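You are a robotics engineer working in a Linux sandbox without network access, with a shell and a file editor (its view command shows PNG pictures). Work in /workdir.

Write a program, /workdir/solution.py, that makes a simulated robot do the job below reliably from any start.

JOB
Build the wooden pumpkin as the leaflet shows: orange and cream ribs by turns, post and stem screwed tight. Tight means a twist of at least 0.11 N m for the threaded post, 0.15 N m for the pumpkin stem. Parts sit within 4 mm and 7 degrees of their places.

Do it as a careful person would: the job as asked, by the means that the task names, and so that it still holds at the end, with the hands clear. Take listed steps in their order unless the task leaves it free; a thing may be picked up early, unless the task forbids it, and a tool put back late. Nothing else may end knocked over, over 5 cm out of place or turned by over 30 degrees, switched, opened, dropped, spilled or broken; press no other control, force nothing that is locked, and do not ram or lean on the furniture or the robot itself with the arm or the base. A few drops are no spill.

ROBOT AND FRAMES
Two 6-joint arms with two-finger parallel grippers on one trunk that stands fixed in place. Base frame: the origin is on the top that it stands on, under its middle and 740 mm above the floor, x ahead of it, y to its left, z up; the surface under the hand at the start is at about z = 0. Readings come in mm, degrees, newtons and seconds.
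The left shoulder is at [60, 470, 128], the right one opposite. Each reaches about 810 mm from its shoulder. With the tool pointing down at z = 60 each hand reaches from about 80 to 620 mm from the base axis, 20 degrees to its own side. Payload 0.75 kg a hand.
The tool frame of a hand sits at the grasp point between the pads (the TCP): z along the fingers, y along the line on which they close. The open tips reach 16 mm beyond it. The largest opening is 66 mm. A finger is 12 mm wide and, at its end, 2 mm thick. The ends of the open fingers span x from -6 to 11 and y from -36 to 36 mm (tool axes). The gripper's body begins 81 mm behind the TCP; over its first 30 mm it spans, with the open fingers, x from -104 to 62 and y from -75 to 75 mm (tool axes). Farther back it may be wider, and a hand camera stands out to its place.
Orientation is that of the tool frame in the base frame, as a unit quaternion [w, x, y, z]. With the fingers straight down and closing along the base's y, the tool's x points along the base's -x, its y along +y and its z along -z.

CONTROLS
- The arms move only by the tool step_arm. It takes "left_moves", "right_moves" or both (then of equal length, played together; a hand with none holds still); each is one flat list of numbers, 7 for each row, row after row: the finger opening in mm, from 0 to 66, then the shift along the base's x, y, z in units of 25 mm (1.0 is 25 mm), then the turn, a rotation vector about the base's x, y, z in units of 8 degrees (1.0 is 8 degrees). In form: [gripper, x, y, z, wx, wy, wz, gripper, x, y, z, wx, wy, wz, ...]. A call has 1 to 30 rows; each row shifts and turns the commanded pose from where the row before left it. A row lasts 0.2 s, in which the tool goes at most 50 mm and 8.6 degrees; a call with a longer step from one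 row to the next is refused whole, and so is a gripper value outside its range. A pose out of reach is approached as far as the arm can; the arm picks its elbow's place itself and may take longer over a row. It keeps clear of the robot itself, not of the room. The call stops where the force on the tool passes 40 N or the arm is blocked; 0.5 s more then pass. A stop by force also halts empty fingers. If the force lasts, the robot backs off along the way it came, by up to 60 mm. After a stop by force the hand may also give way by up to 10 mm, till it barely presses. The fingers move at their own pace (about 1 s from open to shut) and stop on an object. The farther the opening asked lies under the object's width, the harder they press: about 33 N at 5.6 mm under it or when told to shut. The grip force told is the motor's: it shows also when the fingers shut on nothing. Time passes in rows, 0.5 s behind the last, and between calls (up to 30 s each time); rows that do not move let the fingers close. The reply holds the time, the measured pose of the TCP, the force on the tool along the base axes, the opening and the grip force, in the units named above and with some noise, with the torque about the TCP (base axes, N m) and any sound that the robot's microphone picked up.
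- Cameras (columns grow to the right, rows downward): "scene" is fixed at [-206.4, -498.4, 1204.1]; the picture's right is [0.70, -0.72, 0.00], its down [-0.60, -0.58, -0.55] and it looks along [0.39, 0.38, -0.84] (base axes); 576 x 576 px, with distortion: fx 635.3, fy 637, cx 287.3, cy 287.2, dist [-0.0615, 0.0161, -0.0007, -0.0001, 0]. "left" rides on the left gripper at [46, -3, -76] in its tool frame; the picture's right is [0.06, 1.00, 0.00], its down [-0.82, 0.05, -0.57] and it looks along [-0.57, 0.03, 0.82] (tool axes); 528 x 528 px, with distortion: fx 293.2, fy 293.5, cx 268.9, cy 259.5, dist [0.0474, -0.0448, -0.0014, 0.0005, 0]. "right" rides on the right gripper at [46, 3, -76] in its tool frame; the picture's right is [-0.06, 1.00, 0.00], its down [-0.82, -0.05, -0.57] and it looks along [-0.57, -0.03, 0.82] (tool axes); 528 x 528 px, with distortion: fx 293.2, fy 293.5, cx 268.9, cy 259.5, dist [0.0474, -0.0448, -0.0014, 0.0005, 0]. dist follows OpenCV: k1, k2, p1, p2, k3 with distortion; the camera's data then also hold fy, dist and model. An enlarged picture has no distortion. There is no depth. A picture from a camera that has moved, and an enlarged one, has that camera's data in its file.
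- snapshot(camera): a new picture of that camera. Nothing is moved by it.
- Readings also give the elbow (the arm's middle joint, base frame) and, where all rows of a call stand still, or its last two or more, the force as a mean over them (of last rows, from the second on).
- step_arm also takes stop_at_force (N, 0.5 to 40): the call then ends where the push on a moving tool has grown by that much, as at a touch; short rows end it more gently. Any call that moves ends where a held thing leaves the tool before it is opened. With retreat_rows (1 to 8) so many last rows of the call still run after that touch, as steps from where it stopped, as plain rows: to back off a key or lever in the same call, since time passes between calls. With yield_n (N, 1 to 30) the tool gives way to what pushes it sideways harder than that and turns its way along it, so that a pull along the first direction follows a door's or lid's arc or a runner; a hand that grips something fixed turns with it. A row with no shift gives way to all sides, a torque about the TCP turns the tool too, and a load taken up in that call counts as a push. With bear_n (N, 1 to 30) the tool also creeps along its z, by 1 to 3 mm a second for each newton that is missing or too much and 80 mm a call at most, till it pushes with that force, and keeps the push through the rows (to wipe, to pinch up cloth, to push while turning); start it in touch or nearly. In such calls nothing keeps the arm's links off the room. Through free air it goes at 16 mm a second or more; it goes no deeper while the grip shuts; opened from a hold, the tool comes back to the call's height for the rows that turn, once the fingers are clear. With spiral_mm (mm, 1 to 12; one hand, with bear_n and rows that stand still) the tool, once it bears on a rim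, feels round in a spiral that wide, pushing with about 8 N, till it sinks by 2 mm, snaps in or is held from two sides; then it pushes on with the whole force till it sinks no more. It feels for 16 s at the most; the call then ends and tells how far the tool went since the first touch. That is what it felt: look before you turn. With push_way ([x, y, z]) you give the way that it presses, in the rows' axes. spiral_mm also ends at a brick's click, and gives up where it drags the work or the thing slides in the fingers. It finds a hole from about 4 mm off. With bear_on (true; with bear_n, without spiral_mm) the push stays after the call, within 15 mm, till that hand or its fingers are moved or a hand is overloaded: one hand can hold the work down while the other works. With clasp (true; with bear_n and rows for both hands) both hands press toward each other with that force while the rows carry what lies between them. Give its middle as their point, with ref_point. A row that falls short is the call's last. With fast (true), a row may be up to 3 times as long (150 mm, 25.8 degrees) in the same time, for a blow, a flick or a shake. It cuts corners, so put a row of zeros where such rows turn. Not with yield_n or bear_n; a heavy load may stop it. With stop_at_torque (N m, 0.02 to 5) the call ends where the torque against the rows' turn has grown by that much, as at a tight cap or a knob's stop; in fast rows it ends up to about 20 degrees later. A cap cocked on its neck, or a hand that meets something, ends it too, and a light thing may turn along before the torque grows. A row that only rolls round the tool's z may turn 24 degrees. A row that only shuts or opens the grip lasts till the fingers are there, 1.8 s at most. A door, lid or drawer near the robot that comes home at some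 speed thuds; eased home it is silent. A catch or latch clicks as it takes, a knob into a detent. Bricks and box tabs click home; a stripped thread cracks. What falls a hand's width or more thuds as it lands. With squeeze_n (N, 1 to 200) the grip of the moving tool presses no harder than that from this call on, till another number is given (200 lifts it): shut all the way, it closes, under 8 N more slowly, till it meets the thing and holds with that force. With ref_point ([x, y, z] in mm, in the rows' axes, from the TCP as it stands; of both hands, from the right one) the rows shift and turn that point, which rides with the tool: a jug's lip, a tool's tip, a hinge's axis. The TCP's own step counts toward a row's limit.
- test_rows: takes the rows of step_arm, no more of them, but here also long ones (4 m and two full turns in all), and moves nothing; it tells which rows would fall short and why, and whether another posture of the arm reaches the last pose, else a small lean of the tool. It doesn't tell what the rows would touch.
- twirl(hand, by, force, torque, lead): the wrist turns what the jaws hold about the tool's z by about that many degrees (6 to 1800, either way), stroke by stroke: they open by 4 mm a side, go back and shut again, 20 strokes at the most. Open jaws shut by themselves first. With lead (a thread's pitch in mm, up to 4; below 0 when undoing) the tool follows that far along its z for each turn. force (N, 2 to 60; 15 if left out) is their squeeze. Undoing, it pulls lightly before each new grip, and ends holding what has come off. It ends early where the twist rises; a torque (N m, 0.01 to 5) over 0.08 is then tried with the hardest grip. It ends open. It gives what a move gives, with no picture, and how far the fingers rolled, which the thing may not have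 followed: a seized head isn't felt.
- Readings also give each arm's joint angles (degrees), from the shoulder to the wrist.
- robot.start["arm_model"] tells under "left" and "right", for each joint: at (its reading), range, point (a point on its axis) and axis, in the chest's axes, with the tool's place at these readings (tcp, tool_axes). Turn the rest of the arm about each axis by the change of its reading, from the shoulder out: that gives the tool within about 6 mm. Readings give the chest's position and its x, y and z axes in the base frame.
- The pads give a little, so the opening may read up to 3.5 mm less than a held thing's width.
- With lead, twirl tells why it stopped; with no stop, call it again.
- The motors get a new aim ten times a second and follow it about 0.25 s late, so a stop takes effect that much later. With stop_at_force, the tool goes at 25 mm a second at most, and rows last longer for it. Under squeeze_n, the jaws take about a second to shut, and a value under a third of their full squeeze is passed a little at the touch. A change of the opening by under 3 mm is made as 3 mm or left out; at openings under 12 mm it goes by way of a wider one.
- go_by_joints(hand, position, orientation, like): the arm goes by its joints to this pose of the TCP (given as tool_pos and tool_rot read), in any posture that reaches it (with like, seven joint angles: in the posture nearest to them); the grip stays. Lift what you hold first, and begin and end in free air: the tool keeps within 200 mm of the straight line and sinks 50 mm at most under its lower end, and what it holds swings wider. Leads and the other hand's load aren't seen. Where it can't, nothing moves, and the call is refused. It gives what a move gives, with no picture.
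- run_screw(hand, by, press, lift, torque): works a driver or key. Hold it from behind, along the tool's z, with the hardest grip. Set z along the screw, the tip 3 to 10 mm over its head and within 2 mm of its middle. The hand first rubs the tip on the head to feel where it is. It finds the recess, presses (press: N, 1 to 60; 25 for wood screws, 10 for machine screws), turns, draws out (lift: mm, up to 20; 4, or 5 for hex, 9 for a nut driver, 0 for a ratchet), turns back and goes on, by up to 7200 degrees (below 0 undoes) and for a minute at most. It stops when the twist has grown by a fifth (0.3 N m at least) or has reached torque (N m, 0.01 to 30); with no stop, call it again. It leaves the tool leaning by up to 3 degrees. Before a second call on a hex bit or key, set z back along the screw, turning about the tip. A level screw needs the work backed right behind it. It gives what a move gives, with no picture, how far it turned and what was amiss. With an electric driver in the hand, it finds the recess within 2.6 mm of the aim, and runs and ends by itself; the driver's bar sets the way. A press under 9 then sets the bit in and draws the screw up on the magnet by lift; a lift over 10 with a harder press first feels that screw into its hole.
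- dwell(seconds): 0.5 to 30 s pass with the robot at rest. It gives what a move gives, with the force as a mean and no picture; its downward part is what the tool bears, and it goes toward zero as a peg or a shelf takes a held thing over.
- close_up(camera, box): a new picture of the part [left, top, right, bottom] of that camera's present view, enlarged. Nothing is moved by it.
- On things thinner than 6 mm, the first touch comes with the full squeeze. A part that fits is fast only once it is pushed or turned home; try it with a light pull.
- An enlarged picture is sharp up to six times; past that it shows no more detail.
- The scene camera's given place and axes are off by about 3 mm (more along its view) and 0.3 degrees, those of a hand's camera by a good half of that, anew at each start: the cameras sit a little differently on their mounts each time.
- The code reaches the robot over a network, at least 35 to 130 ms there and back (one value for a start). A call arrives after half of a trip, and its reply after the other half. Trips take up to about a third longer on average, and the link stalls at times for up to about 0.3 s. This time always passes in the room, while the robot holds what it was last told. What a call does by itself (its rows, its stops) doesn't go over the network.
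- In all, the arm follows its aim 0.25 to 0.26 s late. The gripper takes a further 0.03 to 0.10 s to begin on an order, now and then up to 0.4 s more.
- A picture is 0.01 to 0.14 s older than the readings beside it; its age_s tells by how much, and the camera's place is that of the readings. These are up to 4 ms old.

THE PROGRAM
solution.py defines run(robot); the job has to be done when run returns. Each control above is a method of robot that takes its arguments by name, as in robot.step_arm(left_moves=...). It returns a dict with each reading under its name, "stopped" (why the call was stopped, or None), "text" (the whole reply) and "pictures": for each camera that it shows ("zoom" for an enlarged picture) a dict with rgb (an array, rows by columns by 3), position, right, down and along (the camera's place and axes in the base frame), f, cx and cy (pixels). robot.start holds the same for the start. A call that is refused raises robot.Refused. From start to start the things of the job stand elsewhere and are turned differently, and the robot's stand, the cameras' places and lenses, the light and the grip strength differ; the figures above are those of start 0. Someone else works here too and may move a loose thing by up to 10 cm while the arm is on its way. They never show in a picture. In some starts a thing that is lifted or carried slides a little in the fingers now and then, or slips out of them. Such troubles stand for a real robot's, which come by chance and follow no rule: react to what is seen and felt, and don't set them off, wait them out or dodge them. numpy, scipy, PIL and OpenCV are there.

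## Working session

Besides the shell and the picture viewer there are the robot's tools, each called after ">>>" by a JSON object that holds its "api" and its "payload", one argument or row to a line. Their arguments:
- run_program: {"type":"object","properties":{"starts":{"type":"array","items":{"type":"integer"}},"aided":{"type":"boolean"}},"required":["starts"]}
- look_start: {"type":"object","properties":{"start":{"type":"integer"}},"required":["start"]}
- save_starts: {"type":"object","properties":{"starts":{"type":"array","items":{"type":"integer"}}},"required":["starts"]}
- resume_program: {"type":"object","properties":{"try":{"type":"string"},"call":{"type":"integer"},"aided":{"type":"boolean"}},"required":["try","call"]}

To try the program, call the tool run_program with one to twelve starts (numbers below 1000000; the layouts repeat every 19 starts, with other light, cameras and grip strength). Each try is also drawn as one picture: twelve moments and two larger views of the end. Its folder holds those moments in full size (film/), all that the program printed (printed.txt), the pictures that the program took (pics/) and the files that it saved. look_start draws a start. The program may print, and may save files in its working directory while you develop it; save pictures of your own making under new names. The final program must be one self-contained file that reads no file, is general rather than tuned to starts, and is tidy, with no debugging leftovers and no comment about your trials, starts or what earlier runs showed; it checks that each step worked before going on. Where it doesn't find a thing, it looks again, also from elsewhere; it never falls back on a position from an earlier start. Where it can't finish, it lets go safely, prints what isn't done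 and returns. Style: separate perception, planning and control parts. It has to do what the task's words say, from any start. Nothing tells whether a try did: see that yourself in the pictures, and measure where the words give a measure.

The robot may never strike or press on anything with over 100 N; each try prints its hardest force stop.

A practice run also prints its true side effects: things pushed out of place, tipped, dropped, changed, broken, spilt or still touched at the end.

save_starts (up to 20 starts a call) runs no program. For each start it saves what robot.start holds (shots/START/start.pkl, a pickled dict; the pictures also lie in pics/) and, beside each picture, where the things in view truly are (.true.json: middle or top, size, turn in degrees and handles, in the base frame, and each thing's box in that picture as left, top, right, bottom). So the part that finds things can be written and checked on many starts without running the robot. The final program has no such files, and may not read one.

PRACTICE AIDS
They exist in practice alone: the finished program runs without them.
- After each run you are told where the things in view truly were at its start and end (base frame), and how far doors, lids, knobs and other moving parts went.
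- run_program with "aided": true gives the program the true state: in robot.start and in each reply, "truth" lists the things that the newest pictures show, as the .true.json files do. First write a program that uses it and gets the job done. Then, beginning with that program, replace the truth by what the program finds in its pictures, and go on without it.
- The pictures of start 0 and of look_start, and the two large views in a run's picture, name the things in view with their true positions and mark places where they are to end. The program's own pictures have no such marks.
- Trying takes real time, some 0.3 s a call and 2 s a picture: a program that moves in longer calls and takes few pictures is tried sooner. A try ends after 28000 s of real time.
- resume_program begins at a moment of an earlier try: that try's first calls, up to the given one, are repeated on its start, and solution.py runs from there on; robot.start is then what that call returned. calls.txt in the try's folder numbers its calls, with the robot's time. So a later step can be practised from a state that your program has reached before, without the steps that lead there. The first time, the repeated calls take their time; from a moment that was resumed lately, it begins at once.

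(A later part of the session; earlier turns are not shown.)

View /workdir/v/a.png

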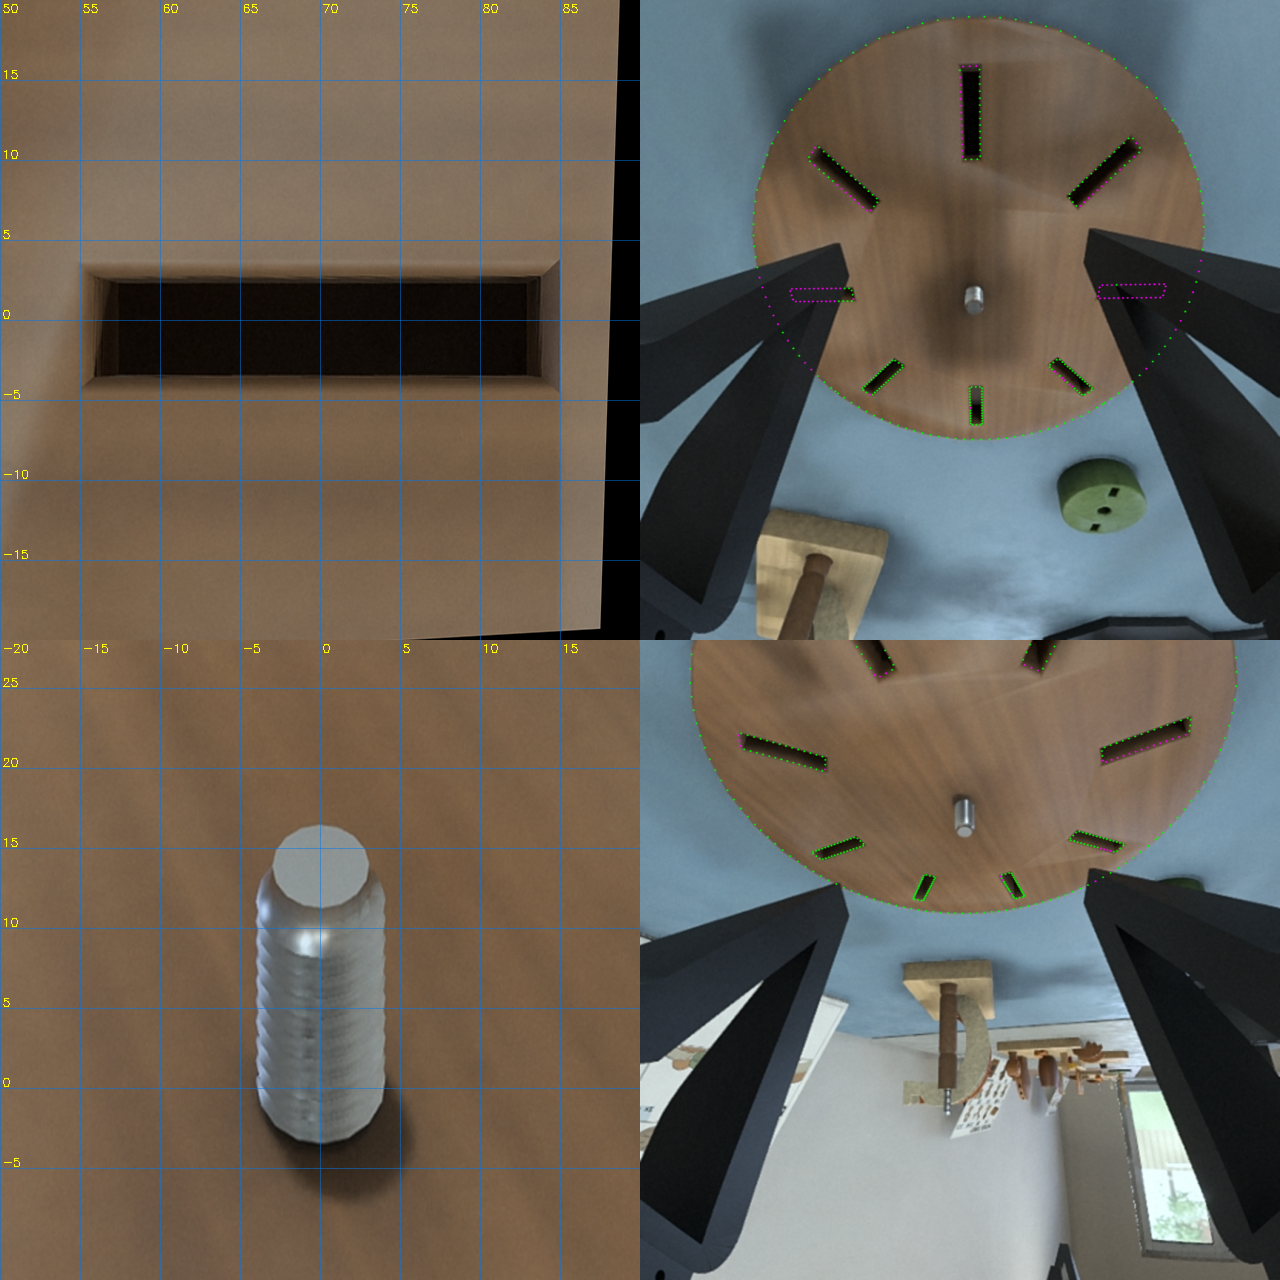

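```bash
cd /workdir; ls; ls src runs runs/006_start1 | head -80; cat src/a_math.py src/b_shapes.py
```

```text
dev.py
e1.py
e2.py
e3.py
m1.py
m2.py
m3.py
m4.py
m5.py
mk.sh
mont.py
pics
runs
shots
solution.py
src
start0
v
vlib.py
xlib.py
runs:
002_start1
003_start1
004_start1
005_start1
006_start1

runs/006_start1:
calls.txt
film
film.png
leaf0.png
leaf0_full.png
leaf1.png
leaf1_full.png
leaf2.png
leaf2_full.png
log.pkl
own.png
pics
pre47.png
printed.txt
rib0.png
rib0_full.png
rib1.png
rib1_full.png
rib2.png
rib2_full.png
rib3.png
rib3_full.png
rib4.png
rib4_full.png
rib5.png
rib5_full.png
ribz0.png
ribz0_full.png
ribz1.png
ribz1_full.png
ribz2.png
ribz2_full.png
ribz3.png
ribz3_full.png
ribz4.png
ribz4_full.png
ribz5.png
ribz5_full.png
solution.py

src:
a_math.py
b_shapes.py
d_vision.py
import itertools

import cv2
import numpy as np
from scipy.optimize import least_squares
from scipy.spatial.transform import Rotation

# =====================================================================================
# Rigid motions. A pose is a 4 x 4 matrix; lengths are in mm, angles in degrees.
# =====================================================================================

DEG = np.pi / 180
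UP = np.array([0.0, 0.0, 1.0])
TWIST_UNITS = np.array([1, 1, 1, DEG, DEG, DEG])


def pose(rotation=np.eye(3), place=(0, 0, 0)):
    result = np.eye(4)
    result[:3, :3] = rotation
    result[:3, 3] = place
    return result


def shift(x=0.0, y=0.0, z=0.0):
    return pose(place=(x, y, z))


def turn(x=0.0, y=0.0, z=0.0):
    """The turn by a rotation vector."""
    return pose(cv2.Rodrigues(np.array([x, y, z], float) * DEG)[0])


def from_twist(twist):
    return shift(*twist[:3]) @ turn(*twist[3:])


def to_twist(motion):
    return np.r_[motion[:3, 3], Rotation.from_matrix(motion[:3, :3]).as_rotvec() / DEG]


def inverse(motion):
    return pose(motion[:3, :3].T, -motion[:3, :3].T @ motion[:3, 3])


def carry(motion, points):
    return np.asarray(points, float) @ motion[:3, :3].T + motion[:3, 3]


def unit(vectors):
    vectors = np.asarray(vectors, float)
    return vectors / (np.linalg.norm(vectors, axis=-1, keepdims=True) + 1e-12)


def length(vectors):
    return np.linalg.norm(vectors, axis=-1)


def squared_up(matrix):
    """The rotation nearest to a matrix of rounded axes."""
    u, _, vt = np.linalg.svd(matrix)
    return u @ vt


def bearing(vector):
    return np.arctan2(vector[1], vector[0]) / DEG


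def wrap(angle, period=360.0):
    return (angle + period / 2) % period - period / 2


def angle_between(a, b):
    return np.arccos(np.clip(unit(a) @ unit(b), -1, 1)) / DEG


def tilt(motion):
    return angle_between(motion[:3, 2], UP)


def upright(motion, height=None):
    """The same pose stood upright, and at this height if one is given."""
    x, y, z = motion[:3, 3]
    return shift(x, y, z if height is None else height) @ turn(z=bearing(motion[:3, 0]))


# =====================================================================================
# Shapes of the kit's parts
# =====================================================================================

class Section:
    """A flat outline with the signed distance to it (negative inside)."""
    STEP, MARGIN = 0.25, 8.0

    def __init__(self, outline):
        outline = np.asarray(outline, float)
        self.low = outline.min(0) - self.MARGIN
        self.high = outline.max(0) + self.MARGIN
        columns, rows = np.ceil((self.high - self.low) / self.STEP).astype(int) + 1
        inside = np.zeros((rows, columns), np.uint8)
        cv2.fillPoly(inside, [np.round((outline - self.low) / self.STEP * 16).astype(np.int32)], 1, shift=4)
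        self.field = self.STEP * (cv2.distanceTransform(1 - inside, cv2.DIST_L2, 5)
                                  - cv2.distanceTransform(inside, cv2.DIST_L2, 5) + inside)

    def distance(self, a, b):
        ca, cb = np.clip(a, self.low[0], self.high[0]), np.clip(b, self.low[1], self.high[1])
        rows = np.rint((cb - self.low[1]) / self.STEP).astype(int)
        columns = np.rint((ca - self.low[0]) / self.STEP).astype(int)
        near, beyond = self.field[rows, columns], np.hypot(a - ca, b - cb)
        return np.where(beyond > 0, np.maximum(beyond + self.MARGIN, np.hypot(near, beyond)), near)


def along_outline(outline, spacing, closed=True):
    """Points spread along an anticlockwise outline, with its direction and outward normal there."""
    outline = np.asarray(outline, float)
    points, directions = [], []
    for start, end in zip(outline if closed else outline[:-1], np.roll(outline, -1, 0)):
        count = max(1, round(length(end - start) / spacing))
        points += [start + (end - start) * (k + 0.5) / count for k in range(count)]
        directions += [unit(end - start)] * count
    directions = np.array(directions)
    return np.array(points), directions, np.c_[directions[:, 1], -directions[:, 0]]


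class Shape:
    """A solid as points on its edges. Each has a direction, the normals of two faces and a kind."""
    SMOOTH, SHARP, HOLE = 0, 1, 2

    def __init__(self):
        self.points, self.directions, self.normal_a, self.normal_b = (np.zeros((0, 3)) for _ in range(4))
        self.kinds = np.zeros(0, int)
        self.skin = np.zeros((0, 3))
        self.facets = []

    def add_edges(self, points, directions, normal_a, normal_b, kind):
        for name, values in (("points", points), ("directions", directions),
                             ("normal_a", normal_a), ("normal_b", normal_b)):
            setattr(self, name, np.r_[getattr(self, name), np.broadcast_to(values, points.shape)])
        self.kinds = np.r_[self.kinds, np.full(len(points), kind)]

    def add_hole(self, outline, height, place=np.eye(4), spacing=2.0):
        """The rim of a dark hole in a face that looks up; normal_b points out of the hole."""
        points, directions, normals = along_outline(outline, spacing)
        raised = [np.c_[values, np.zeros(len(values))] for values in (points, directions, normals)]
        rotation = place[:3, :3].T
        self.add_edges(carry(place, raised[0] + height * UP), raised[1] @ rotation, UP, raised[2] @ rotation,
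                       self.HOLE)
        return self

    def finish(self, corners):
        self.low, self.high = corners.min(0), corners.max(0)
        self.middle = (self.low + self.high) / 2
        self.radius = length(corners - self.middle).max()


class Prism(Shape):
    """An anticlockwise outline drawn out from `near` to `far`; `axes` are its two axes and the third one."""

    def __init__(self, outline, near, far, axes=np.eye(3), spacing=3.0):
        super().__init__()
        outline = np.asarray(outline, float)
        self.section, self.axes, self.near, self.far = Section(outline), np.asarray(axes, float), near, far

        def place(flat, depth=0.0):
            return np.c_[flat, np.broadcast_to(depth, len(flat))] @ self.axes

        points, directions, normals = along_outline(outline, spacing)
        for depth, side in ((near, -1), (far, 1)):
            self.add_edges(place(points, depth), place(directions), side * self.axes[2], place(normals), self.SHARP)
        sides = unit(np.roll(outline, -1, 0) - outline)
        outward = np.c_[sides[:, 1], -sides[:, 0]]
        for part in np.arange(0.5, 2 * round((far - near) / 2 / spacing + 0.49)):
            depth = near + (far - near) * part / (2 * round((far - near) / 2 / spacing + 0.49))
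            self.add_edges(place(outline, depth), self.axes[2], place(outward), place(np.roll(outward, 1, 0)),
                           self.SMOOTH)
        front, back = place(outline, near), place(outline, far)
        self.facets = [front[None], back[None], np.stack([front, np.roll(front, -1, 0), np.roll(back, -1, 0), back], 1)]
        grid = np.mgrid[tuple(slice(a, b, spacing) for a, b in zip(outline.min(0), outline.max(0)))].reshape(2, -1).T
        self.skin = place(grid[self.section.distance(*grid.T) < -1.5], (near + far) / 2)
        self.finish(np.r_[front, back])

    def distance(self, points):
        a, b, c = np.moveaxis(points @ self.axes.T, -1, 0)
        flat, deep = self.section.distance(a, b), np.maximum(self.near - c, c - self.far)
        return np.where((flat > 0) & (deep > 0), np.hypot(flat, deep), np.maximum(flat, deep))


class Lathe(Shape):
    """A profile of (radius, height) points, from the bottom to the top, turned about z."""

    def __init__(self, profile, spacing=3.0, sides=48):
        super().__init__()
        profile = np.asarray(profile, float)
        self.section = Section(np.r_[profile, profile[::-1] * [-1, 1]])

        def spin(flat, angles):
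            flat = np.atleast_2d(flat)[:, None]
            return np.stack(np.broadcast_arrays(flat[..., 0] * np.cos(angles), flat[..., 0] * np.sin(angles),
                                                flat[..., 1]), -1).reshape(-1, 3)

        angles = np.arange(sides) * 2 * np.pi / sides
        points, directions, normals = along_outline(profile, spacing, closed=False)
        self.add_edges(spin(points, angles), spin(directions, angles), spin(normals, angles - np.pi / sides),
                       spin(normals, angles + np.pi / sides), self.SMOOTH)
        ways = unit(np.diff(profile, axis=0))
        outward = np.r_[[[0, -1]], np.c_[ways[:, 1], -ways[:, 0]], [[0, 1]]]
        for corner, below, above in zip(profile, outward, outward[1:]):
            count = max(16, round(2 * np.pi * corner[0] / spacing))
            ring = np.arange(count) * 2 * np.pi / count
            self.add_edges(spin(corner, ring), spin([1, 0], ring + np.pi / 2), spin(below, ring), spin(above, ring),
                           self.SHARP if below @ above < 0.5 else self.SMOOTH)
        rings = spin(profile, angles[::2]).reshape(len(profile), -1, 3)
        beside = np.roll(rings, -1, 1)
        self.facets = [rings, np.stack([rings[:-1], beside[:-1], beside[1:], rings[1:]], 2).reshape(-1, 4, 3)]
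        self.skin = spin(points * [0.6, 1], angles[::8])
        self.finish(rings.reshape(-1, 3))

    def distance(self, points):
        return self.section.distance(np.hypot(points[..., 0], points[..., 1]), points[..., 2])


def rectangle(x0, x1, y0, y1):
    return np.array([(x0, y0), (x1, y0), (x1, y1), (x0, y1)], float)


def circle(radius, corners=24):
    angles = np.arange(corners) * 2 * np.pi / corners
    return radius * np.c_[np.cos(angles), np.sin(angles)]


def rounded_block(size_x, size_y, height, corner=8.0):
    arcs = [np.sign(arc[1]) * [size_x / 2 - corner, size_y / 2 - corner] + arc
            for arc in (np.roll(circle(corner, 12), -3 * k, 0)[:4] for k in range(4))]
    return Prism(np.concatenate(arcs), 0, height, spacing=5.0)


def plate(outline, spacing):
    """A 6 mm thick part that stands in its own xz plane."""
    return Prism(outline, -3, 3, axes=[(1, 0, 0), (0, 0, 1), (0, -1, 0)], spacing=spacing)
```

```bash
cd /workdir; cat src/d_vision.py; cat dev.py; cat xlib.py; cat vlib.py
```

```text
# =====================================================================================
# Perception
# =====================================================================================

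class Frame:
    """A pose relative to a parent frame, which a fit may change by about `slack` (mm and degrees, own axes)."""

    def __init__(self, start, slack=None, parent=None):
        self.start, self.parent = start, parent
        self.slack = None if slack is None else np.maximum(np.array(slack, float), 1e-3)
        self.change = np.zeros(6)

    def local(self):
        return self.start @ from_twist(self.change) if self.change.any() else self.start

    def world(self):
        return self.local() if self.parent is None else self.parent.world() @ self.local()

    def free_chain(self):
        own = [] if self.slack is None else [self]
        return own if self.parent is None else own + self.parent.free_chain()


class Body:
    """A shape of one material that rides on a frame."""

    def __init__(self, shape, frame, material=None, offset=np.eye(4)):
        self.shape, self.frame, self.material, self.offset = shape, frame, material, offset

    def world(self):
        return self.frame.world() @ self.offset


def picture_pose(picture):
    return pose(squared_up(np.c_[picture["right"], picture["down"], picture["along"]]), picture["position"])


class View:
    """One picture, its lens, and the frame of the camera that took it."""

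    def __init__(self, picture, frame, colours=None):
        self.rgb, self.frame, self.colours = picture["rgb"], frame, colours
        self.size = np.array(self.rgb.shape[1::-1])
        self.focal = np.array([picture["f"], picture.get("fy", picture["f"])], float)
        self.centre = np.array([picture["cx"], picture["cy"]], float)
        self.distortion = np.array(picture.get("dist", np.zeros(5)), float)
        logs = np.log(cv2.GaussianBlur(self.rgb.astype(np.float32), (0, 0), 0.6) + 10)
        red, green, blue = np.moveaxis(logs, -1, 0)
        self.features = np.dstack([0.35 * red + 0.5 * green + 0.15 * blue, red - green, blue - green])
        self.masks = {}

    def mask(self, material):
        """How much each pixel looks like this material, from 0 to 1."""
        if material not in self.masks:
            self.masks[material] = self.colours.likeness(self.features, material)
        return self.masks[material]

    def eye(self):
        return self.frame.world()[:3, 3]

    def project(self, points, own=np.eye(4)):
        """The pixels of points given in the pose `own`."""
        seen = carry(inverse(self.frame.world()) @ own, points)
        flat = np.clip(seen[..., :2] / np.maximum(seen[..., 2:], 1e-3), -50, 50)
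        if self.distortion.any():
            k1, k2, p1, p2, _ = self.distortion
            x, y = flat[..., 0], flat[..., 1]
            r2 = np.minimum(x * x + y * y, 1.7)
            flat = flat * (1 + r2 * (k1 + k2 * r2))[..., None] + np.stack(
                [2 * p1 * x * y + p2 * (r2 + 2 * x * x), p1 * (r2 + 2 * y * y) + 2 * p2 * x * y], -1)
        return flat * self.focal + self.centre

    def ground(self, pixels, height):
        """The points at this height that these pixels show."""
        lens = np.array([[self.focal[0], 0, self.centre[0]], [0, self.focal[1], self.centre[1]], [0, 0, 1]])
        flat = cv2.undistortPoints(np.asarray(pixels, float).reshape(-1, 1, 2), lens, self.distortion).reshape(-1, 2)
        camera = self.frame.world()
        rays = np.c_[flat, np.ones(len(flat))] @ camera[:3, :3].T
        return camera[:3, 3] + rays * ((height - camera[2, 3]) / np.minimum(rays[:, 2], -1e-3))[:, None]

    def contains(self, pixels, border=3):
        return ((pixels >= border) & (pixels <= self.size - 1 - border)).all(-1)


def sample(image, pixels):
    """Values of an image at pixels given as rows by columns by 2."""
    pixels = np.asarray(pixels, np.float32)
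    return cv2.remap(image, pixels[..., 0], pixels[..., 1], cv2.INTER_LINEAR, borderMode=cv2.BORDER_REPLICATE)


def hidden(points, eye, bodies, owner=None, margin=1.0):
    """Which points can't be seen from `eye`, because a body or its margin is in the way."""
    result = np.zeros(len(points), bool)
    for body in bodies:
        shape, into = body.shape, inverse(body.world())
        grow = -0.6 if body is owner else margin
        starts = carry(into, points)
        ways = carry(into, eye) - starts
        ways = np.where(np.abs(ways) < 1e-6, 1e-6, ways)
        one, other = (shape.low - grow - starts) / ways, (shape.high + grow - starts) / ways
        enter = np.maximum(np.minimum(one, other).max(1), (0 if body is owner else 4 * margin) / length(ways))
        leave = np.minimum(np.maximum(one, other).min(1), 1)
        crossing = np.flatnonzero((enter < leave) & ~result)
        if len(crossing):
            steps = enter[crossing, None] + (leave - enter)[crossing, None] * np.linspace(0.02, 0.98, 20)
            inside = shape.distance(starts[crossing, None] + steps[..., None] * ways[crossing, None]) < grow
            result[crossing] = inside.any(1)
    return result


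class Contour:
    """The edge points of a body that one view should show, and where the picture has them."""
    STEP = 0.5

    def __init__(self, body, view, blockers):
        self.body, self.view = body, view
        shape, own, eye = body.shape, body.world(), view.eye()
        toward = unit(carry(inverse(own), eye) - shape.points)
        facing_a, facing_b = (shape.normal_a * toward).sum(1), (shape.normal_b * toward).sum(1)
        hole = shape.kinds == Shape.HOLE
        outer = ~hole & ((facing_a > 0) != (facing_b > 0))
        crease = (shape.kinds == Shape.SHARP) & (np.minimum(facing_a, facing_b) > 0.2)
        chosen = (outer | crease | (hole & (facing_a > 0.15))) & (np.abs((shape.directions * toward).sum(1)) < 0.97)
        chosen &= view.contains(view.project(shape.points, own))
        index = np.flatnonzero(chosen)
        self.expected = len(index)
        lifted = shape.points[index] + 1.5 * hole[index, None] * shape.normal_a[index]
        index = index[~hidden(carry(own, lifted), eye, blockers, owner=body)]
        self.index, self.points, self.directions = index, shape.points[index], shape.directions[index]
        self.hole, self.outer = hole[index], outer[index]
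        outward = np.where(self.hole[:, None], shape.normal_b[index], shape.normal_a[index] + shape.normal_b[index])
        across = unit(np.cross(self.directions, toward[index]))
        self.across = across * np.where((across * outward).sum(1) < 0, -1, 1)[:, None]
        self.strength = np.zeros(len(index))

    def match(self, reach):
        """Look across each edge point, `reach` pixels to either side, for the edge in the picture."""
        view, own = self.view, self.body.world()
        pixels = view.project(self.points, own)
        ways = unit(view.project(self.points + 0.2 * self.directions, own) - pixels)
        normals = np.c_[ways[:, 1], -ways[:, 0]]
        normals *= np.sign(((view.project(self.points + 0.2 * self.across, own) - pixels) * normals).sum(1))[:, None]
        offsets = np.arange(-np.ceil(reach) - 2.5, np.ceil(reach) + 2.6, self.STEP)
        lines = pixels[:, None] + offsets[:, None] * normals[:, None]
        profile = sum(sample(view.features, lines + side * ways[:, None]) for side in (-1.2, 0, 1.2)) / 3
        step = profile[:, 7:-3] - profile[:, 3:-7]
        contrast = np.where(self.hole[:, None], np.maximum(step[..., 0], 0), length(step * [1.0, 2.5, 1.5]))
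        score = contrast / (contrast + 0.15)
        if self.body.material and view.colours:
            likeness = sample(view.mask(self.body.material), lines)
            inside, outside = likeness[:, 1:-9], likeness[:, 9:-1]
            score *= np.where(self.hole[:, None], 0.3 + 0.7 * outside,
                              (0.2 + 0.8 * inside) * np.where(self.outer[:, None], 1 - 0.3 * outside, 0.7))
        offsets = offsets[5:-5]
        peak = np.zeros(contrast.shape, bool)
        peak[:, 1:-1] = (contrast[:, 1:-1] >= contrast[:, :-2]) & (contrast[:, 1:-1] > contrast[:, 2:])
        score *= peak & (contrast > 0.05)
        rows, best = np.arange(len(pixels)), np.argmax(score * np.exp(-0.7 * (offsets / reach) ** 2), 1)
        left, middle, right = (contrast[rows, np.clip(best + k, 0, len(offsets) - 1)] for k in (-1, 0, 1))
        nudge = np.clip(0.5 * (left - right) / np.minimum(left - 2 * middle + right, -1e-6), -0.5, 0.5)
        self.normals, self.strength = normals, score[rows, best]
        self.found = pixels + normals * (offsets[best] + self.STEP * nudge)[:, None]

    def misses(self):
        return ((self.found - self.view.project(self.points, self.body.world())) * self.normals).sum(1)

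    def slopes(self, frames):
        """How the edge points move across their edges, in pixels, as each of the frames changes."""
        camera, places = self.view.frame.world(), carry(self.body.world(), self.points)
        seen = carry(inverse(camera), places)
        scaled = self.normals * self.view.focal / seen[:, 2:]
        pull = np.c_[scaled, -(scaled * seen[:, :2]).sum(1) / seen[:, 2]] @ camera[:3, :3].T
        result = np.zeros((len(places), len(frames), 6))
        for sign, chain in ((1, self.body.frame.free_chain()), (-1, self.view.frame.free_chain())):
            for frame in chain:
                own = frame.world()
                result[:, frames.index(frame)] += sign * TWIST_UNITS * np.c_[
                    pull @ own[:3, :3], np.cross(places - own[:3, 3], pull) @ own[:3, :3]]
        return result.reshape(len(places), -1)


class Fit:
    """Changes the free frames till the bodies' edges lie on the edges in all the views."""

    def __init__(self, views, bodies, blockers=(), reaches=(6, 4, 3, 2, 2)):
        self.frames = []
        for item in (*views, *bodies):
            self.frames += [frame for frame in item.frame.free_chain() if frame not in self.frames]
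        self.prior = 1 / np.concatenate([frame.slack for frame in self.frames]) ** 2
        self.information = np.diag(self.prior)
        for count, reach in enumerate(reaches):
            if count % 2 == 0:
                contours = [Contour(body, view, [*bodies, *blockers]) for view in views for body in bodies]
                self.contours = [contour for contour in contours if len(contour.points)]
            for contour in self.contours:
                contour.match(reach)
            for limit in (1.5 * reach, reach, 0.7 * reach):
                self._improve(limit)

    def _improve(self, limit):
        matrix = np.diag(self.prior)
        vector = -self.prior * np.concatenate([frame.change for frame in self.frames])
        for contour in self.contours:
            misses, slopes = contour.misses(), contour.slopes(self.frames)
            weights = 2 * contour.strength * np.maximum(1 - (misses / limit) ** 2, 0) ** 2 / max(1.0, limit / 2) ** 2
            matrix += slopes.T @ (weights[:, None] * slopes)
            vector += slopes.T @ (weights * misses)
        self.information = matrix
        for frame, step in zip(self.frames, np.linalg.solve(matrix, vector).reshape(-1, 6)):
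            frame.change = frame.change + step

    def support(self, body, view=None, holes=False):
        """The share of a body's outline (or of its holes' rims) that has an edge, and the number of such points."""
        hits = [((np.abs(c.misses()) < 1.2) & (c.strength > 0.2))[c.hole if holes else c.outer]
                for c in self.contours if c.body is body and view in (None, c.view)]
        hits = np.concatenate(hits) if hits else np.zeros(0)
        return hits.sum() / max(len(hits), 1), int(hits.sum())


import glob
_ns=globals()
for _f in sorted(glob.glob('/workdir/src/[a-y]_*.py')): exec(compile(open(_f).read(),_f,'exec'),_ns)
import pickle
np.set_printoptions(linewidth=200,suppress=True,precision=2)
def save(n,im): cv2.imwrite(n,np.ascontiguousarray(im[...,::-1]))
def overlay(fit,view,s=2,crop=None):
    im=cv2.resize(view.rgb,None,fx=s,fy=s,interpolation=cv2.INTER_CUBIC)
    for c in fit.contours:
        if c.view is not view: continue
        uv=view.project(c.points,c.body.world()); ok=(np.abs(c.misses())<1.2)&(c.strength>0.2)
        for p,o in zip(uv,ok): cv2.circle(im,tuple(np.round(((p+.5)*s-.5)*16).astype(int)),16,(0,255,0) if o else (255,0,255),-1,cv2.LINE_AA,4)
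    return im
def tile(ims,cols,size=None):
    size=size or max(i.shape[0] for i in ims)
    ims=[cv2.resize(i,(size,size),interpolation=cv2.INTER_AREA) for i in ims]
    while len(ims)%cols: ims.append(ims[0]*0)
    return np.vstack([np.hstack(ims[i:i+cols]) for i in range(0,len(ims),cols)])
def q2T(st,h):
    q=st[h+'_tool_rot']; return pose(Rotation.from_quat([*q[1:],q[0]]).as_matrix(),st[h+'_tool_pos'])
import numpy as np, time, pickle, cv2
from scipy.spatial.transform import Rotation as Rot
def q2R(q): return Rot.from_quat([q[1],q[2],q[3],q[0]]).as_matrix()
def rv2R(v): return Rot.from_rotvec(v).as_matrix()
def R2rv(R): return Rot.from_matrix(R).as_rotvec()
def Rz(d): return rv2R([0,0,np.radians(d)])
def Ry(d): return rv2R([0,np.radians(d),0])
def Rx(d): return rv2R([np.radians(d),0,0])
DOWN=np.diag([-1.,1,-1])
def tool(heading,pitch=0,roll=0):
    "heading: direction the camera looks to (-x tool); pitch>0: fingers lean toward heading"
    return Rz(heading)@Ry(-pitch)@Rx(roll)@DOWN
class X:
    def __init__(s,robot):
        s.r=robot; s.last=dict(robot.start); s.log=[]; s.n=0
        s.cmd={h:s.pose(h) for h in('left','right')}; s.grip={h:s.last[h+'_opening'] for h in('left','right')}
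    def pose(s,h): return np.array(s.last[h+'_tool_pos']),q2R(s.last[h+'_tool_rot'])
    def call(s,name,**k):
        r=getattr(s.r,name)(**k); s.n+=1
        if 'clock' in r: s.last=r
        s.log.append(dict(name=name,args=k,reply={a:b for a,b in r.items() if a!='pictures'},cmd=dict(s.cmd)))
        if r['stopped']: print('STOPPED',s.n,name,r['stopped'])
        for a in r:
            if a not in('stopped','text','truth','pictures','taken','clock') and not a.startswith(('left_','right_','chest')) and 'joints allow' not in a and 'times;' not in a: print('   NOTE',s.n,a,':',r[a])
        return r
    def rows(s,h,dp,dr,grip=None,mm=40,deg=8,still=0,**k):
        if grip is not None: s.grip[h]=grip
        n=int(max(1,np.ceil(np.linalg.norm(dp)/mm),np.ceil(np.degrees(np.linalg.norm(dr))/deg)))
        row=[float(s.grip[h]),*map(float,np.array(dp)/n/25),*map(float,np.degrees(dr)/n/8)]
        rows=[row]*n+[[float(s.grip[h]),0,0,0,0,0,0]]*still
        p,R=s.cmd[h]; s.cmd[h]=(p+dp,rv2R(dr)@R)
        for i in range(0,len(rows),30):
            r=s.call('step_arm',**{h+'_moves':sum(rows[i:i+30],[])},**k)
            if r['stopped'] or any('out of reach' in a for a in r): s.cmd[h]=s.pose(h); break
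        return r
    def go(s,h,p,R=None,fix=0,**k):
        c,C=s.cmd[h]
        if R is None: R=C
        r=s.rows(h,np.array(p,float)-c,R2rv(R@C.T),**k)
        for i in range(fix):
            c,C=s.pose(h); r=s.rows(h,np.array(p,float)-c,R2rv(R@C.T))
        return r
    def pic(s,cam,box=None,tag=''):
        r=s.call('snapshot',camera=cam) if box is None else s.call('close_up',camera=cam,box=[float(b) for b in box])
        p=list(r['pictures'].values())[0]
        s.log[-1].update(pic=p,tag=tag,state={a:b for a,b in s.last.items() if a not in('pictures','text')})
        if tag: cv2.imwrite(tag+'.png',p['rgb'][...,::-1])
        return p
    def save(s): pickle.dump(s.log,open('log.pkl','wb'))
    def show(s,h,msg=''):
        p,R=s.pose(h); c,C=s.cmd[h]
        print(s.n,msg,h,p,'err',np.round(p-c,1),np.round(np.degrees(R2rv(R@C.T)),1),'F',s.last[h+'_ft_force'],'T',s.last[h+'_ft_torque'],'open',s.last[h+'_opening'],s.last[h+'_finger_force'],'q',s.last[h+'_joint angles'])
CAM=np.array([46,0,-76.])
def lookpose(target,heading,elev,dist,off=12):
    R=tool(heading,90-elev-off); d=R@np.array([-np.sin(np.radians(off)),0,np.cos(np.radians(off))])
    return np.array(target,float)-d*dist-R@CAM,R
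def pix(p,P):
    d=np.asarray(P,float)-p['position']; z=d@p['along']
    return np.array([p['cx']+p['f']*(d@p['right'])/z,p['cy']+p['f']*(d@p['down'])/z]),p['f']/z
def zoom(x,cam,P,mm,tag=''):
    p=x.pic(cam,tag=tag+'_full' if tag else '') if cam!='scene' else x.r.start['pictures']['scene']
    uv,s=pix(p,P); n=p['rgb'].shape[0]; hw=min(max(mm*s/2,n/12),n/2-1); uv=np.clip(uv,hw,n-hw)
    return x.pic(cam,[uv[0]-hw,uv[1]-hw,uv[0]+hw,uv[1]+hw],tag)
import numpy as np, cv2, pickle
from scipy.spatial.transform import Rotation as Rot
from scipy.optimize import least_squares
from xlib import *
def TT(R=np.eye(3),p=(0,0,0)):
    T=np.eye(4); T[:3,:3]=R; T[:3,3]=p; return T
def inv(T): return TT(T[:3,:3].T,-T[:3,:3].T@T[:3,3])
def ap(T,P): return np.asarray(P)@T[:3,:3].T+T[:3,3]
def v2T(v): return TT(rv2R(v[3:6]),v[:3])
def T2v(T): return np.r_[T[:3,3],R2rv(T[:3,:3])]
def camT(p):
    R=np.c_[p['right'],p['down'],p['along']]; u,_,vt=np.linalg.svd(R); return TT(u@vt,p['position'])
def Kof(p): return np.array([[p['f'],0,p['cx']],[0,p.get('fy',p['f']),p['cy']],[0,0,1.]])
def proj(p,Pc):
    x=Pc[...,0]/Pc[...,2]; y=Pc[...,1]/Pc[...,2]
    if 'dist' in p:
        k1,k2,p1,p2,k3=p['dist']; r2=x*x+y*y; s=1+r2*(k1+r2*(k2+r2*k3))
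        x,y=x*s+2*p1*x*y+p2*(r2+2*x*x),y*s+p1*(r2+2*y*y)+2*p2*x*y
    return np.stack([p['f']*x+p['cx'],p.get('fy',p['f'])*y+p['cy']],-1)
def rays(p,uv):
    uv=np.asarray(uv,float).reshape(-1,1,2)
    xy=cv2.undistortPoints(uv,Kof(p),np.array(p.get('dist',np.zeros(5)),float)).reshape(-1,2)
    return np.c_[xy,np.ones(len(xy))]
def samp(img,uv):
    uv=np.asarray(uv,np.float32); sh=uv.shape[:-1]; m=uv.reshape(sh[0],-1,2)
    return cv2.remap(img,m[...,0],m[...,1],cv2.INTER_LINEAR,borderMode=cv2.BORDER_REPLICATE).reshape(*sh,-1)
def rectify(p,T,xr,yr,s):
    "picture of plane z=0 of frame T (in camera frame)"
    X,Y=np.meshgrid(np.arange(xr[0],xr[1],1/s),np.arange(yr[1],yr[0],-1/s))
    uv=proj(p,ap(T,np.stack([X,Y,0*X],-1))).astype(np.float32)
    return cv2.remap(p['rgb'],uv[...,0],uv[...,1],cv2.INTER_CUBIC)
def save(n,im): cv2.imwrite(n,im[...,::-1])
def fk(model,q):
    R=np.eye(3); t=np.zeros(3); pts=[];axs=[]
    for j in range(7):
        a=np.array(model['axis'][j],float); o=np.array(model['point'][j],float)
        if not a.any(): continue
        a/=np.linalg.norm(a)
        pts.append(R@o+t); axs.append(R@a)
        Rj=rv2R(a*np.radians(q[j]-model['at'][j])); t=t+R@(o-Rj@o); R=R@Rj
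    A=np.array(model['tool_axes']).T; u,_,vt=np.linalg.svd(A)
    return TT(R@u@vt,R@np.array(model['tcp'])+t),np.array(pts),np.array(axs)
IDX=[0,1,3,4,5,6]
CH=TT(p=[0,0,128])
def ik(M,T,q0):
    q=np.array(q0,float)
    for i in range(20):
        F,pts,ax=fk(M,q); F=CH@F; pts=pts+[0,0,128]
        e=np.r_[T[:3,3]-F[:3,3],R2rv(T[:3,:3]@F[:3,:3].T)]
        J=np.r_[np.cross(ax,F[:3,3]-pts).T,ax.T]
        q[IDX]+=np.degrees(np.linalg.solve(J,e))
        if np.abs(e).max()<1e-5: break
    return q
```

```bash
cd /workdir; cat e3.py; cat m5.py; cat m4.py; cat shots/1/pics/*scene.true.json | head -c 5000; ls shots/1/pics
```

```text
def run(robot):
    x=X(robot); h='right'; o='left'
    T={}
    for t in robot.start['truth']: T.setdefault(t['name'],[]).append(t)
    x.go(h,x.cmd[h][0]+[0,0,60]); x.go(h,[300,-150,240],tool(50))
    def probe(h,p,R,d):
        c,C=x.cmd[h]; rows=[66,*((np.array(p)-c)/25),*(np.degrees(R2rv(R@C.T))/8)]+[66,*(np.array(d)/25),0,0,0]*29
        r=x.call('test_rows',**{h+'_moves':[float(v) for v in rows]})
        x.log[-1]['probe']=(p,R,d); print('PROBE',p,d,r['text'][:230])
    import io,contextlib
    for y in (-20,-90,-160):
        for hd,pt in ((0,0),(45,0),(90,0),(135,0),(180,0),(0,-20),(0,25),(90,40)):
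            for z in (150,):
                print('hd',hd,'pt',pt,end=' '); probe(h,[250,y,z],tool(hd,pt),[-8,0,0])
    for z in (30,80,220): print('hd 0 z',z,end=' '); probe(h,[250,-60,z],tool(0),[-8,0,0])
    def take(h,p,hd,op,up):
        x.go(h,p+[0,0,up],tool(hd),grip=op); x.go(h,p+[0,0,30],fix=1); x.go(h,p,fix=2); x.show(h,'at'); x.pic(h,tag=f'pre{x.n}')
        x.rows(h,np.zeros(3),np.zeros(3),grip=0); x.show(h,'shut'); c=x.cmd[h]
        x.go(h,x.cmd[h][0]+[0,0,up],mm=15); x.show(h,'up'); return c
    B=np.array([252,-18,24.])
    t=T['wooden leaf'][0]; c=np.array(t['centre'])
    x.go(h,[330,-300,260],tool(50))
    for k,(hd,el) in enumerate(((-92,25),(-80,15),(-100,40))):
        x.go(o,*lookpose(c,hd,el,400),still=3); zoom(x,o,c,110,f'leaf{k}')
    x.go(o,[280,200,260],tool(-60))
    t=[t for t in T['orange rib'] if t['centre'][1]<0][0]
    p=np.array(t['centre'])+Rz(t['yaw'])@[-12,0,66]
    x.go(h,p+[0,0,100],tool(0)); take(h,p,t['yaw']-180,30,100)
    x.go(h,[330,-130,240],tool(60)); x.go(h,[250,-20,175],tool(30),still=4)
    x.pic(h,tag='own')
    for k,(hd,el,d) in enumerate(((-60,20,300),(-90,25,300),(-40,35,300),(-65,45,320),(-100,40,300),(-60,12,330))):
        c=B+[0,0,60]
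        x.go(o,*lookpose(c,hd,el,d),still=4); zoom(x,o,c,240,f'rib{k}'); zoom(x,o,B+[0,0,85],160,f'ribz{k}')
    x.go(o,[280,200,260],tool(-60))
    x.save()
from dev import *
from vlib import rectify
from m4 import grid
L=pickle.load(open('runs/005_start1/log.pkl','rb')); P={l['tag']:l for l in L if 'pic' in l}
def mkbase(r=70.3,ln=28.4,w=6.6,z=-.7,R=97.5,ch=1.5):
    b=Lathe([(R-ch,-24),(R,-24+ch),(R,-ch),(R-ch,0)],spacing=5)
    for k in range(8): b.add_hole(rectangle(r-ln/2,r+ln/2,-w/2,w/2),z,turn(z=45*k))
    return b
if __name__=='__main__':
    B=shift(252,-18,24)@turn(z=-87); ims=[]
    for tag in('slot','stud'):
        p=P[tag+'_full']['pic']; cam=Frame(picture_pose(p),[5,5,5,2,2,2]); v=View(p,cam); b=Body(mkbase(),Frame(B))
        f=Fit([v],[b],reaches=(20,14,10,6,4,3,2,2)); print(cam.change,f.support(b,holes=True),f.support(b))
        T=inverse(cam.world())@B; z=P[tag]['pic']
        if tag=='slot': ims+=[grid(rectify(z,T,(50,90),(-20,20),16),(50,90),(-20,20),16,5)]
        else:
            a=bearing(inverse(T)[:3,3]); ims+=[grid(rectify(z,T@turn(z=a+90)@turn(x=90),(-20,20),(-12,28),16),(-20,20),(-12,28),16,5)]
        ims+=[overlay(f,v)]
    save('v/a.png',tile(ims,2,640))
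from vlib import *
L=pickle.load(open('runs/005_start1/log.pkl','rb')); P={l['tag']:l for l in L if 'pic' in l}
def grid(im,xr,yr,s,st=10):
    im=im.copy()
    for x in range(int(np.ceil(xr[0]/st))*st,int(xr[1]),st):
        u=int((x-xr[0])*s); im[:,u]=im[:,u]//2+(0,60,120); cv2.putText(im,str(x),(u+2,12),0,.4,(255,255,0))
    for y in range(int(np.ceil(yr[0]/st))*st+st,int(yr[1]),st):
        v=int((yr[1]-y)*s); im[v]=im[v]//2+(0,60,120); cv2.putText(im,str(y),(2,v-2),0,.4,(255,255,0))
    return im
def plane(tag,h='right',y=3):
    l=P[tag]; st=l['state']; W=TT(q2R(st[h+'_tool_rot']),st[h+'_tool_pos'])
    return inv(camT(l['pic']))@W@TT(np.array([[1,0,0],[0,0,1],[0,-1,0.]]),[0,y,0])
if __name__=='__main__':
    a=grid(rectify(P['rib_side']['pic'],plane('rib_side'),(-65,55),(-140,20),6),(-65,55),(-140,20),6)
    b=grid(rectify(P['leaf_side']['pic'],plane('leaf_side'),(-40,40),(-55,25),12),(-40,40),(-55,25),12,5)
    save('v/a.png',np.hstack([a,b]))
{"time_s": 0.0, "things": [{"name": "round pumpkin base", "centre": [252.0, -18.0, 19.0], "size": [195.0, 195.0, 38.0], "yaw": -87.0, "tilt": 0, "foot_top_z": [0.0, 38.0], "box": [192, 316, 288, 399]}, {"name": "orange rib", "centre": [427.0, 394.0, 78.0], "size": [100.0, 6.0, 144.0], "yaw": 163.0, "tilt": 0, "foot_top_z": [6.0, 150.0], "box": [181, 175, 218, 216]}, {"name": "cream rib", "centre": [402.0, 310.0, 78.0], "size": [100.0, 6.0, 144.0], "yaw": 163.0, "tilt": 0, "foot_top_z": [6.0, 150.0], "box": [190, 195, 229, 242]}, {"name": "orange rib", "centre": [415.0, 352.0, 78.0], "size": [100.0, 6.0, 144.0], "yaw": 163.0, "tilt": 0, "foot_top_z": [6.0, 150.0], "box": [186, 185, 223, 231]}, {"name": "cream rib", "centre": [450.0, -313.0, 78.0], "size": [100.0, 6.0, 144.0], "yaw": 143.0, "tilt": 0, "foot_top_z": [6.0, 150.0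], "box": [393, 354, 456, 398]}, {"name": "orange rib", "centre": [477.0, -278.0, 78.0], "size": [100.0, 6.0, 144.0], "yaw": 143.0, "tilt": 0, "foot_top_z": [6.0, 150.0], "box": [389, 334, 450, 379]}, {"name": "cream rib", "centre": [389.0, 268.0, 78.0], "size": [100.0, 6.0, 144.0], "yaw": 163.0, "tilt": 0, "foot_top_z": [6.0, 150.0], "box": [195, 205, 235, 255]}, {"name": "orange rib", "centre": [423.0, -348.0, 78.0], "size": [100.0, 6.0, 144.0], "yaw": 143.0, "tilt": 0, "foot_top_z": [6.0, 150.0], "box": [397, 376, 449, 417]}, {"name": "cream rib", "centre": [397.0, -383.0, 78.0], "size": [100.0, 6.0, 144.0], "yaw": 143.0, "tilt": 0, "foot_top_z": [6.0, 150.0]}, {"name": "green crown", "centre": [158.0, 149.0, 11.0], "size": [58.0, 58.0, 21.0], "yaw": -96.0, "tilt": 0, "foot_top_z": [0.0, 21.0], "box": [145, 315, 174, 342]}, {"name": "wooden leaf", "centre": [149.0, -188.0, 43.0], "size": [55.0, 6.0, 67.0], "yaw": -178.0, "tilt": 3, "foot_top_z": [8.0, 78.0], "box": [235, 423, 262, 447]}, {"name": "wooden leaf", "centre": [151.0, -232.0, 43.0], "size": [55.0, 6.0, 67.0], "yaw": -178.0, "tilt": 3, "foot_top_z": [8.0, 78.0], "box": [251, 441, 277, 465]}, {"name": "threaded post", "centre": [370.0, 228.0, 81.0], "size": [20.0, 20.0, 150.0], "yaw": 73.0, "tilt": 0, "foot_top_z": [6.0, 157.0], "box": [212, 218, 225, 266]}, {"name": "pumpkin stem", "centre": [327.0, -186.0, 22.0], "size": [25.0, 24.0, 44.0], "yaw": 73.0, "tilt": 0, "foot_top_z": [0.0, 44.0], "box": [316, 377, 328, 399]}, {"name": "short rib rack", "centre": [432.0, -327.0, 11.0], "size": [180.0, 100.0, 22.0], "yaw": -127.0, "tilt": 0, "foot_top_z": [0.0, 22.0], "box": [378, 367, 450, 456]}, {"name": "long rib rack", "centre": [396.0, 312.0, 11.0], "size": [220.0, 100.0, 22.0], "yaw": -107.0, "tilt": 0, "foot_top_z":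 [0.0, 22.0], "box": [181, 218, 243, 281]}]}000_left.json
000_left.png
000_left.true.json
000_right.json
000_right.png
000_right.true.json
000_scene.json
000_scene.png
000_scene.true.json
```

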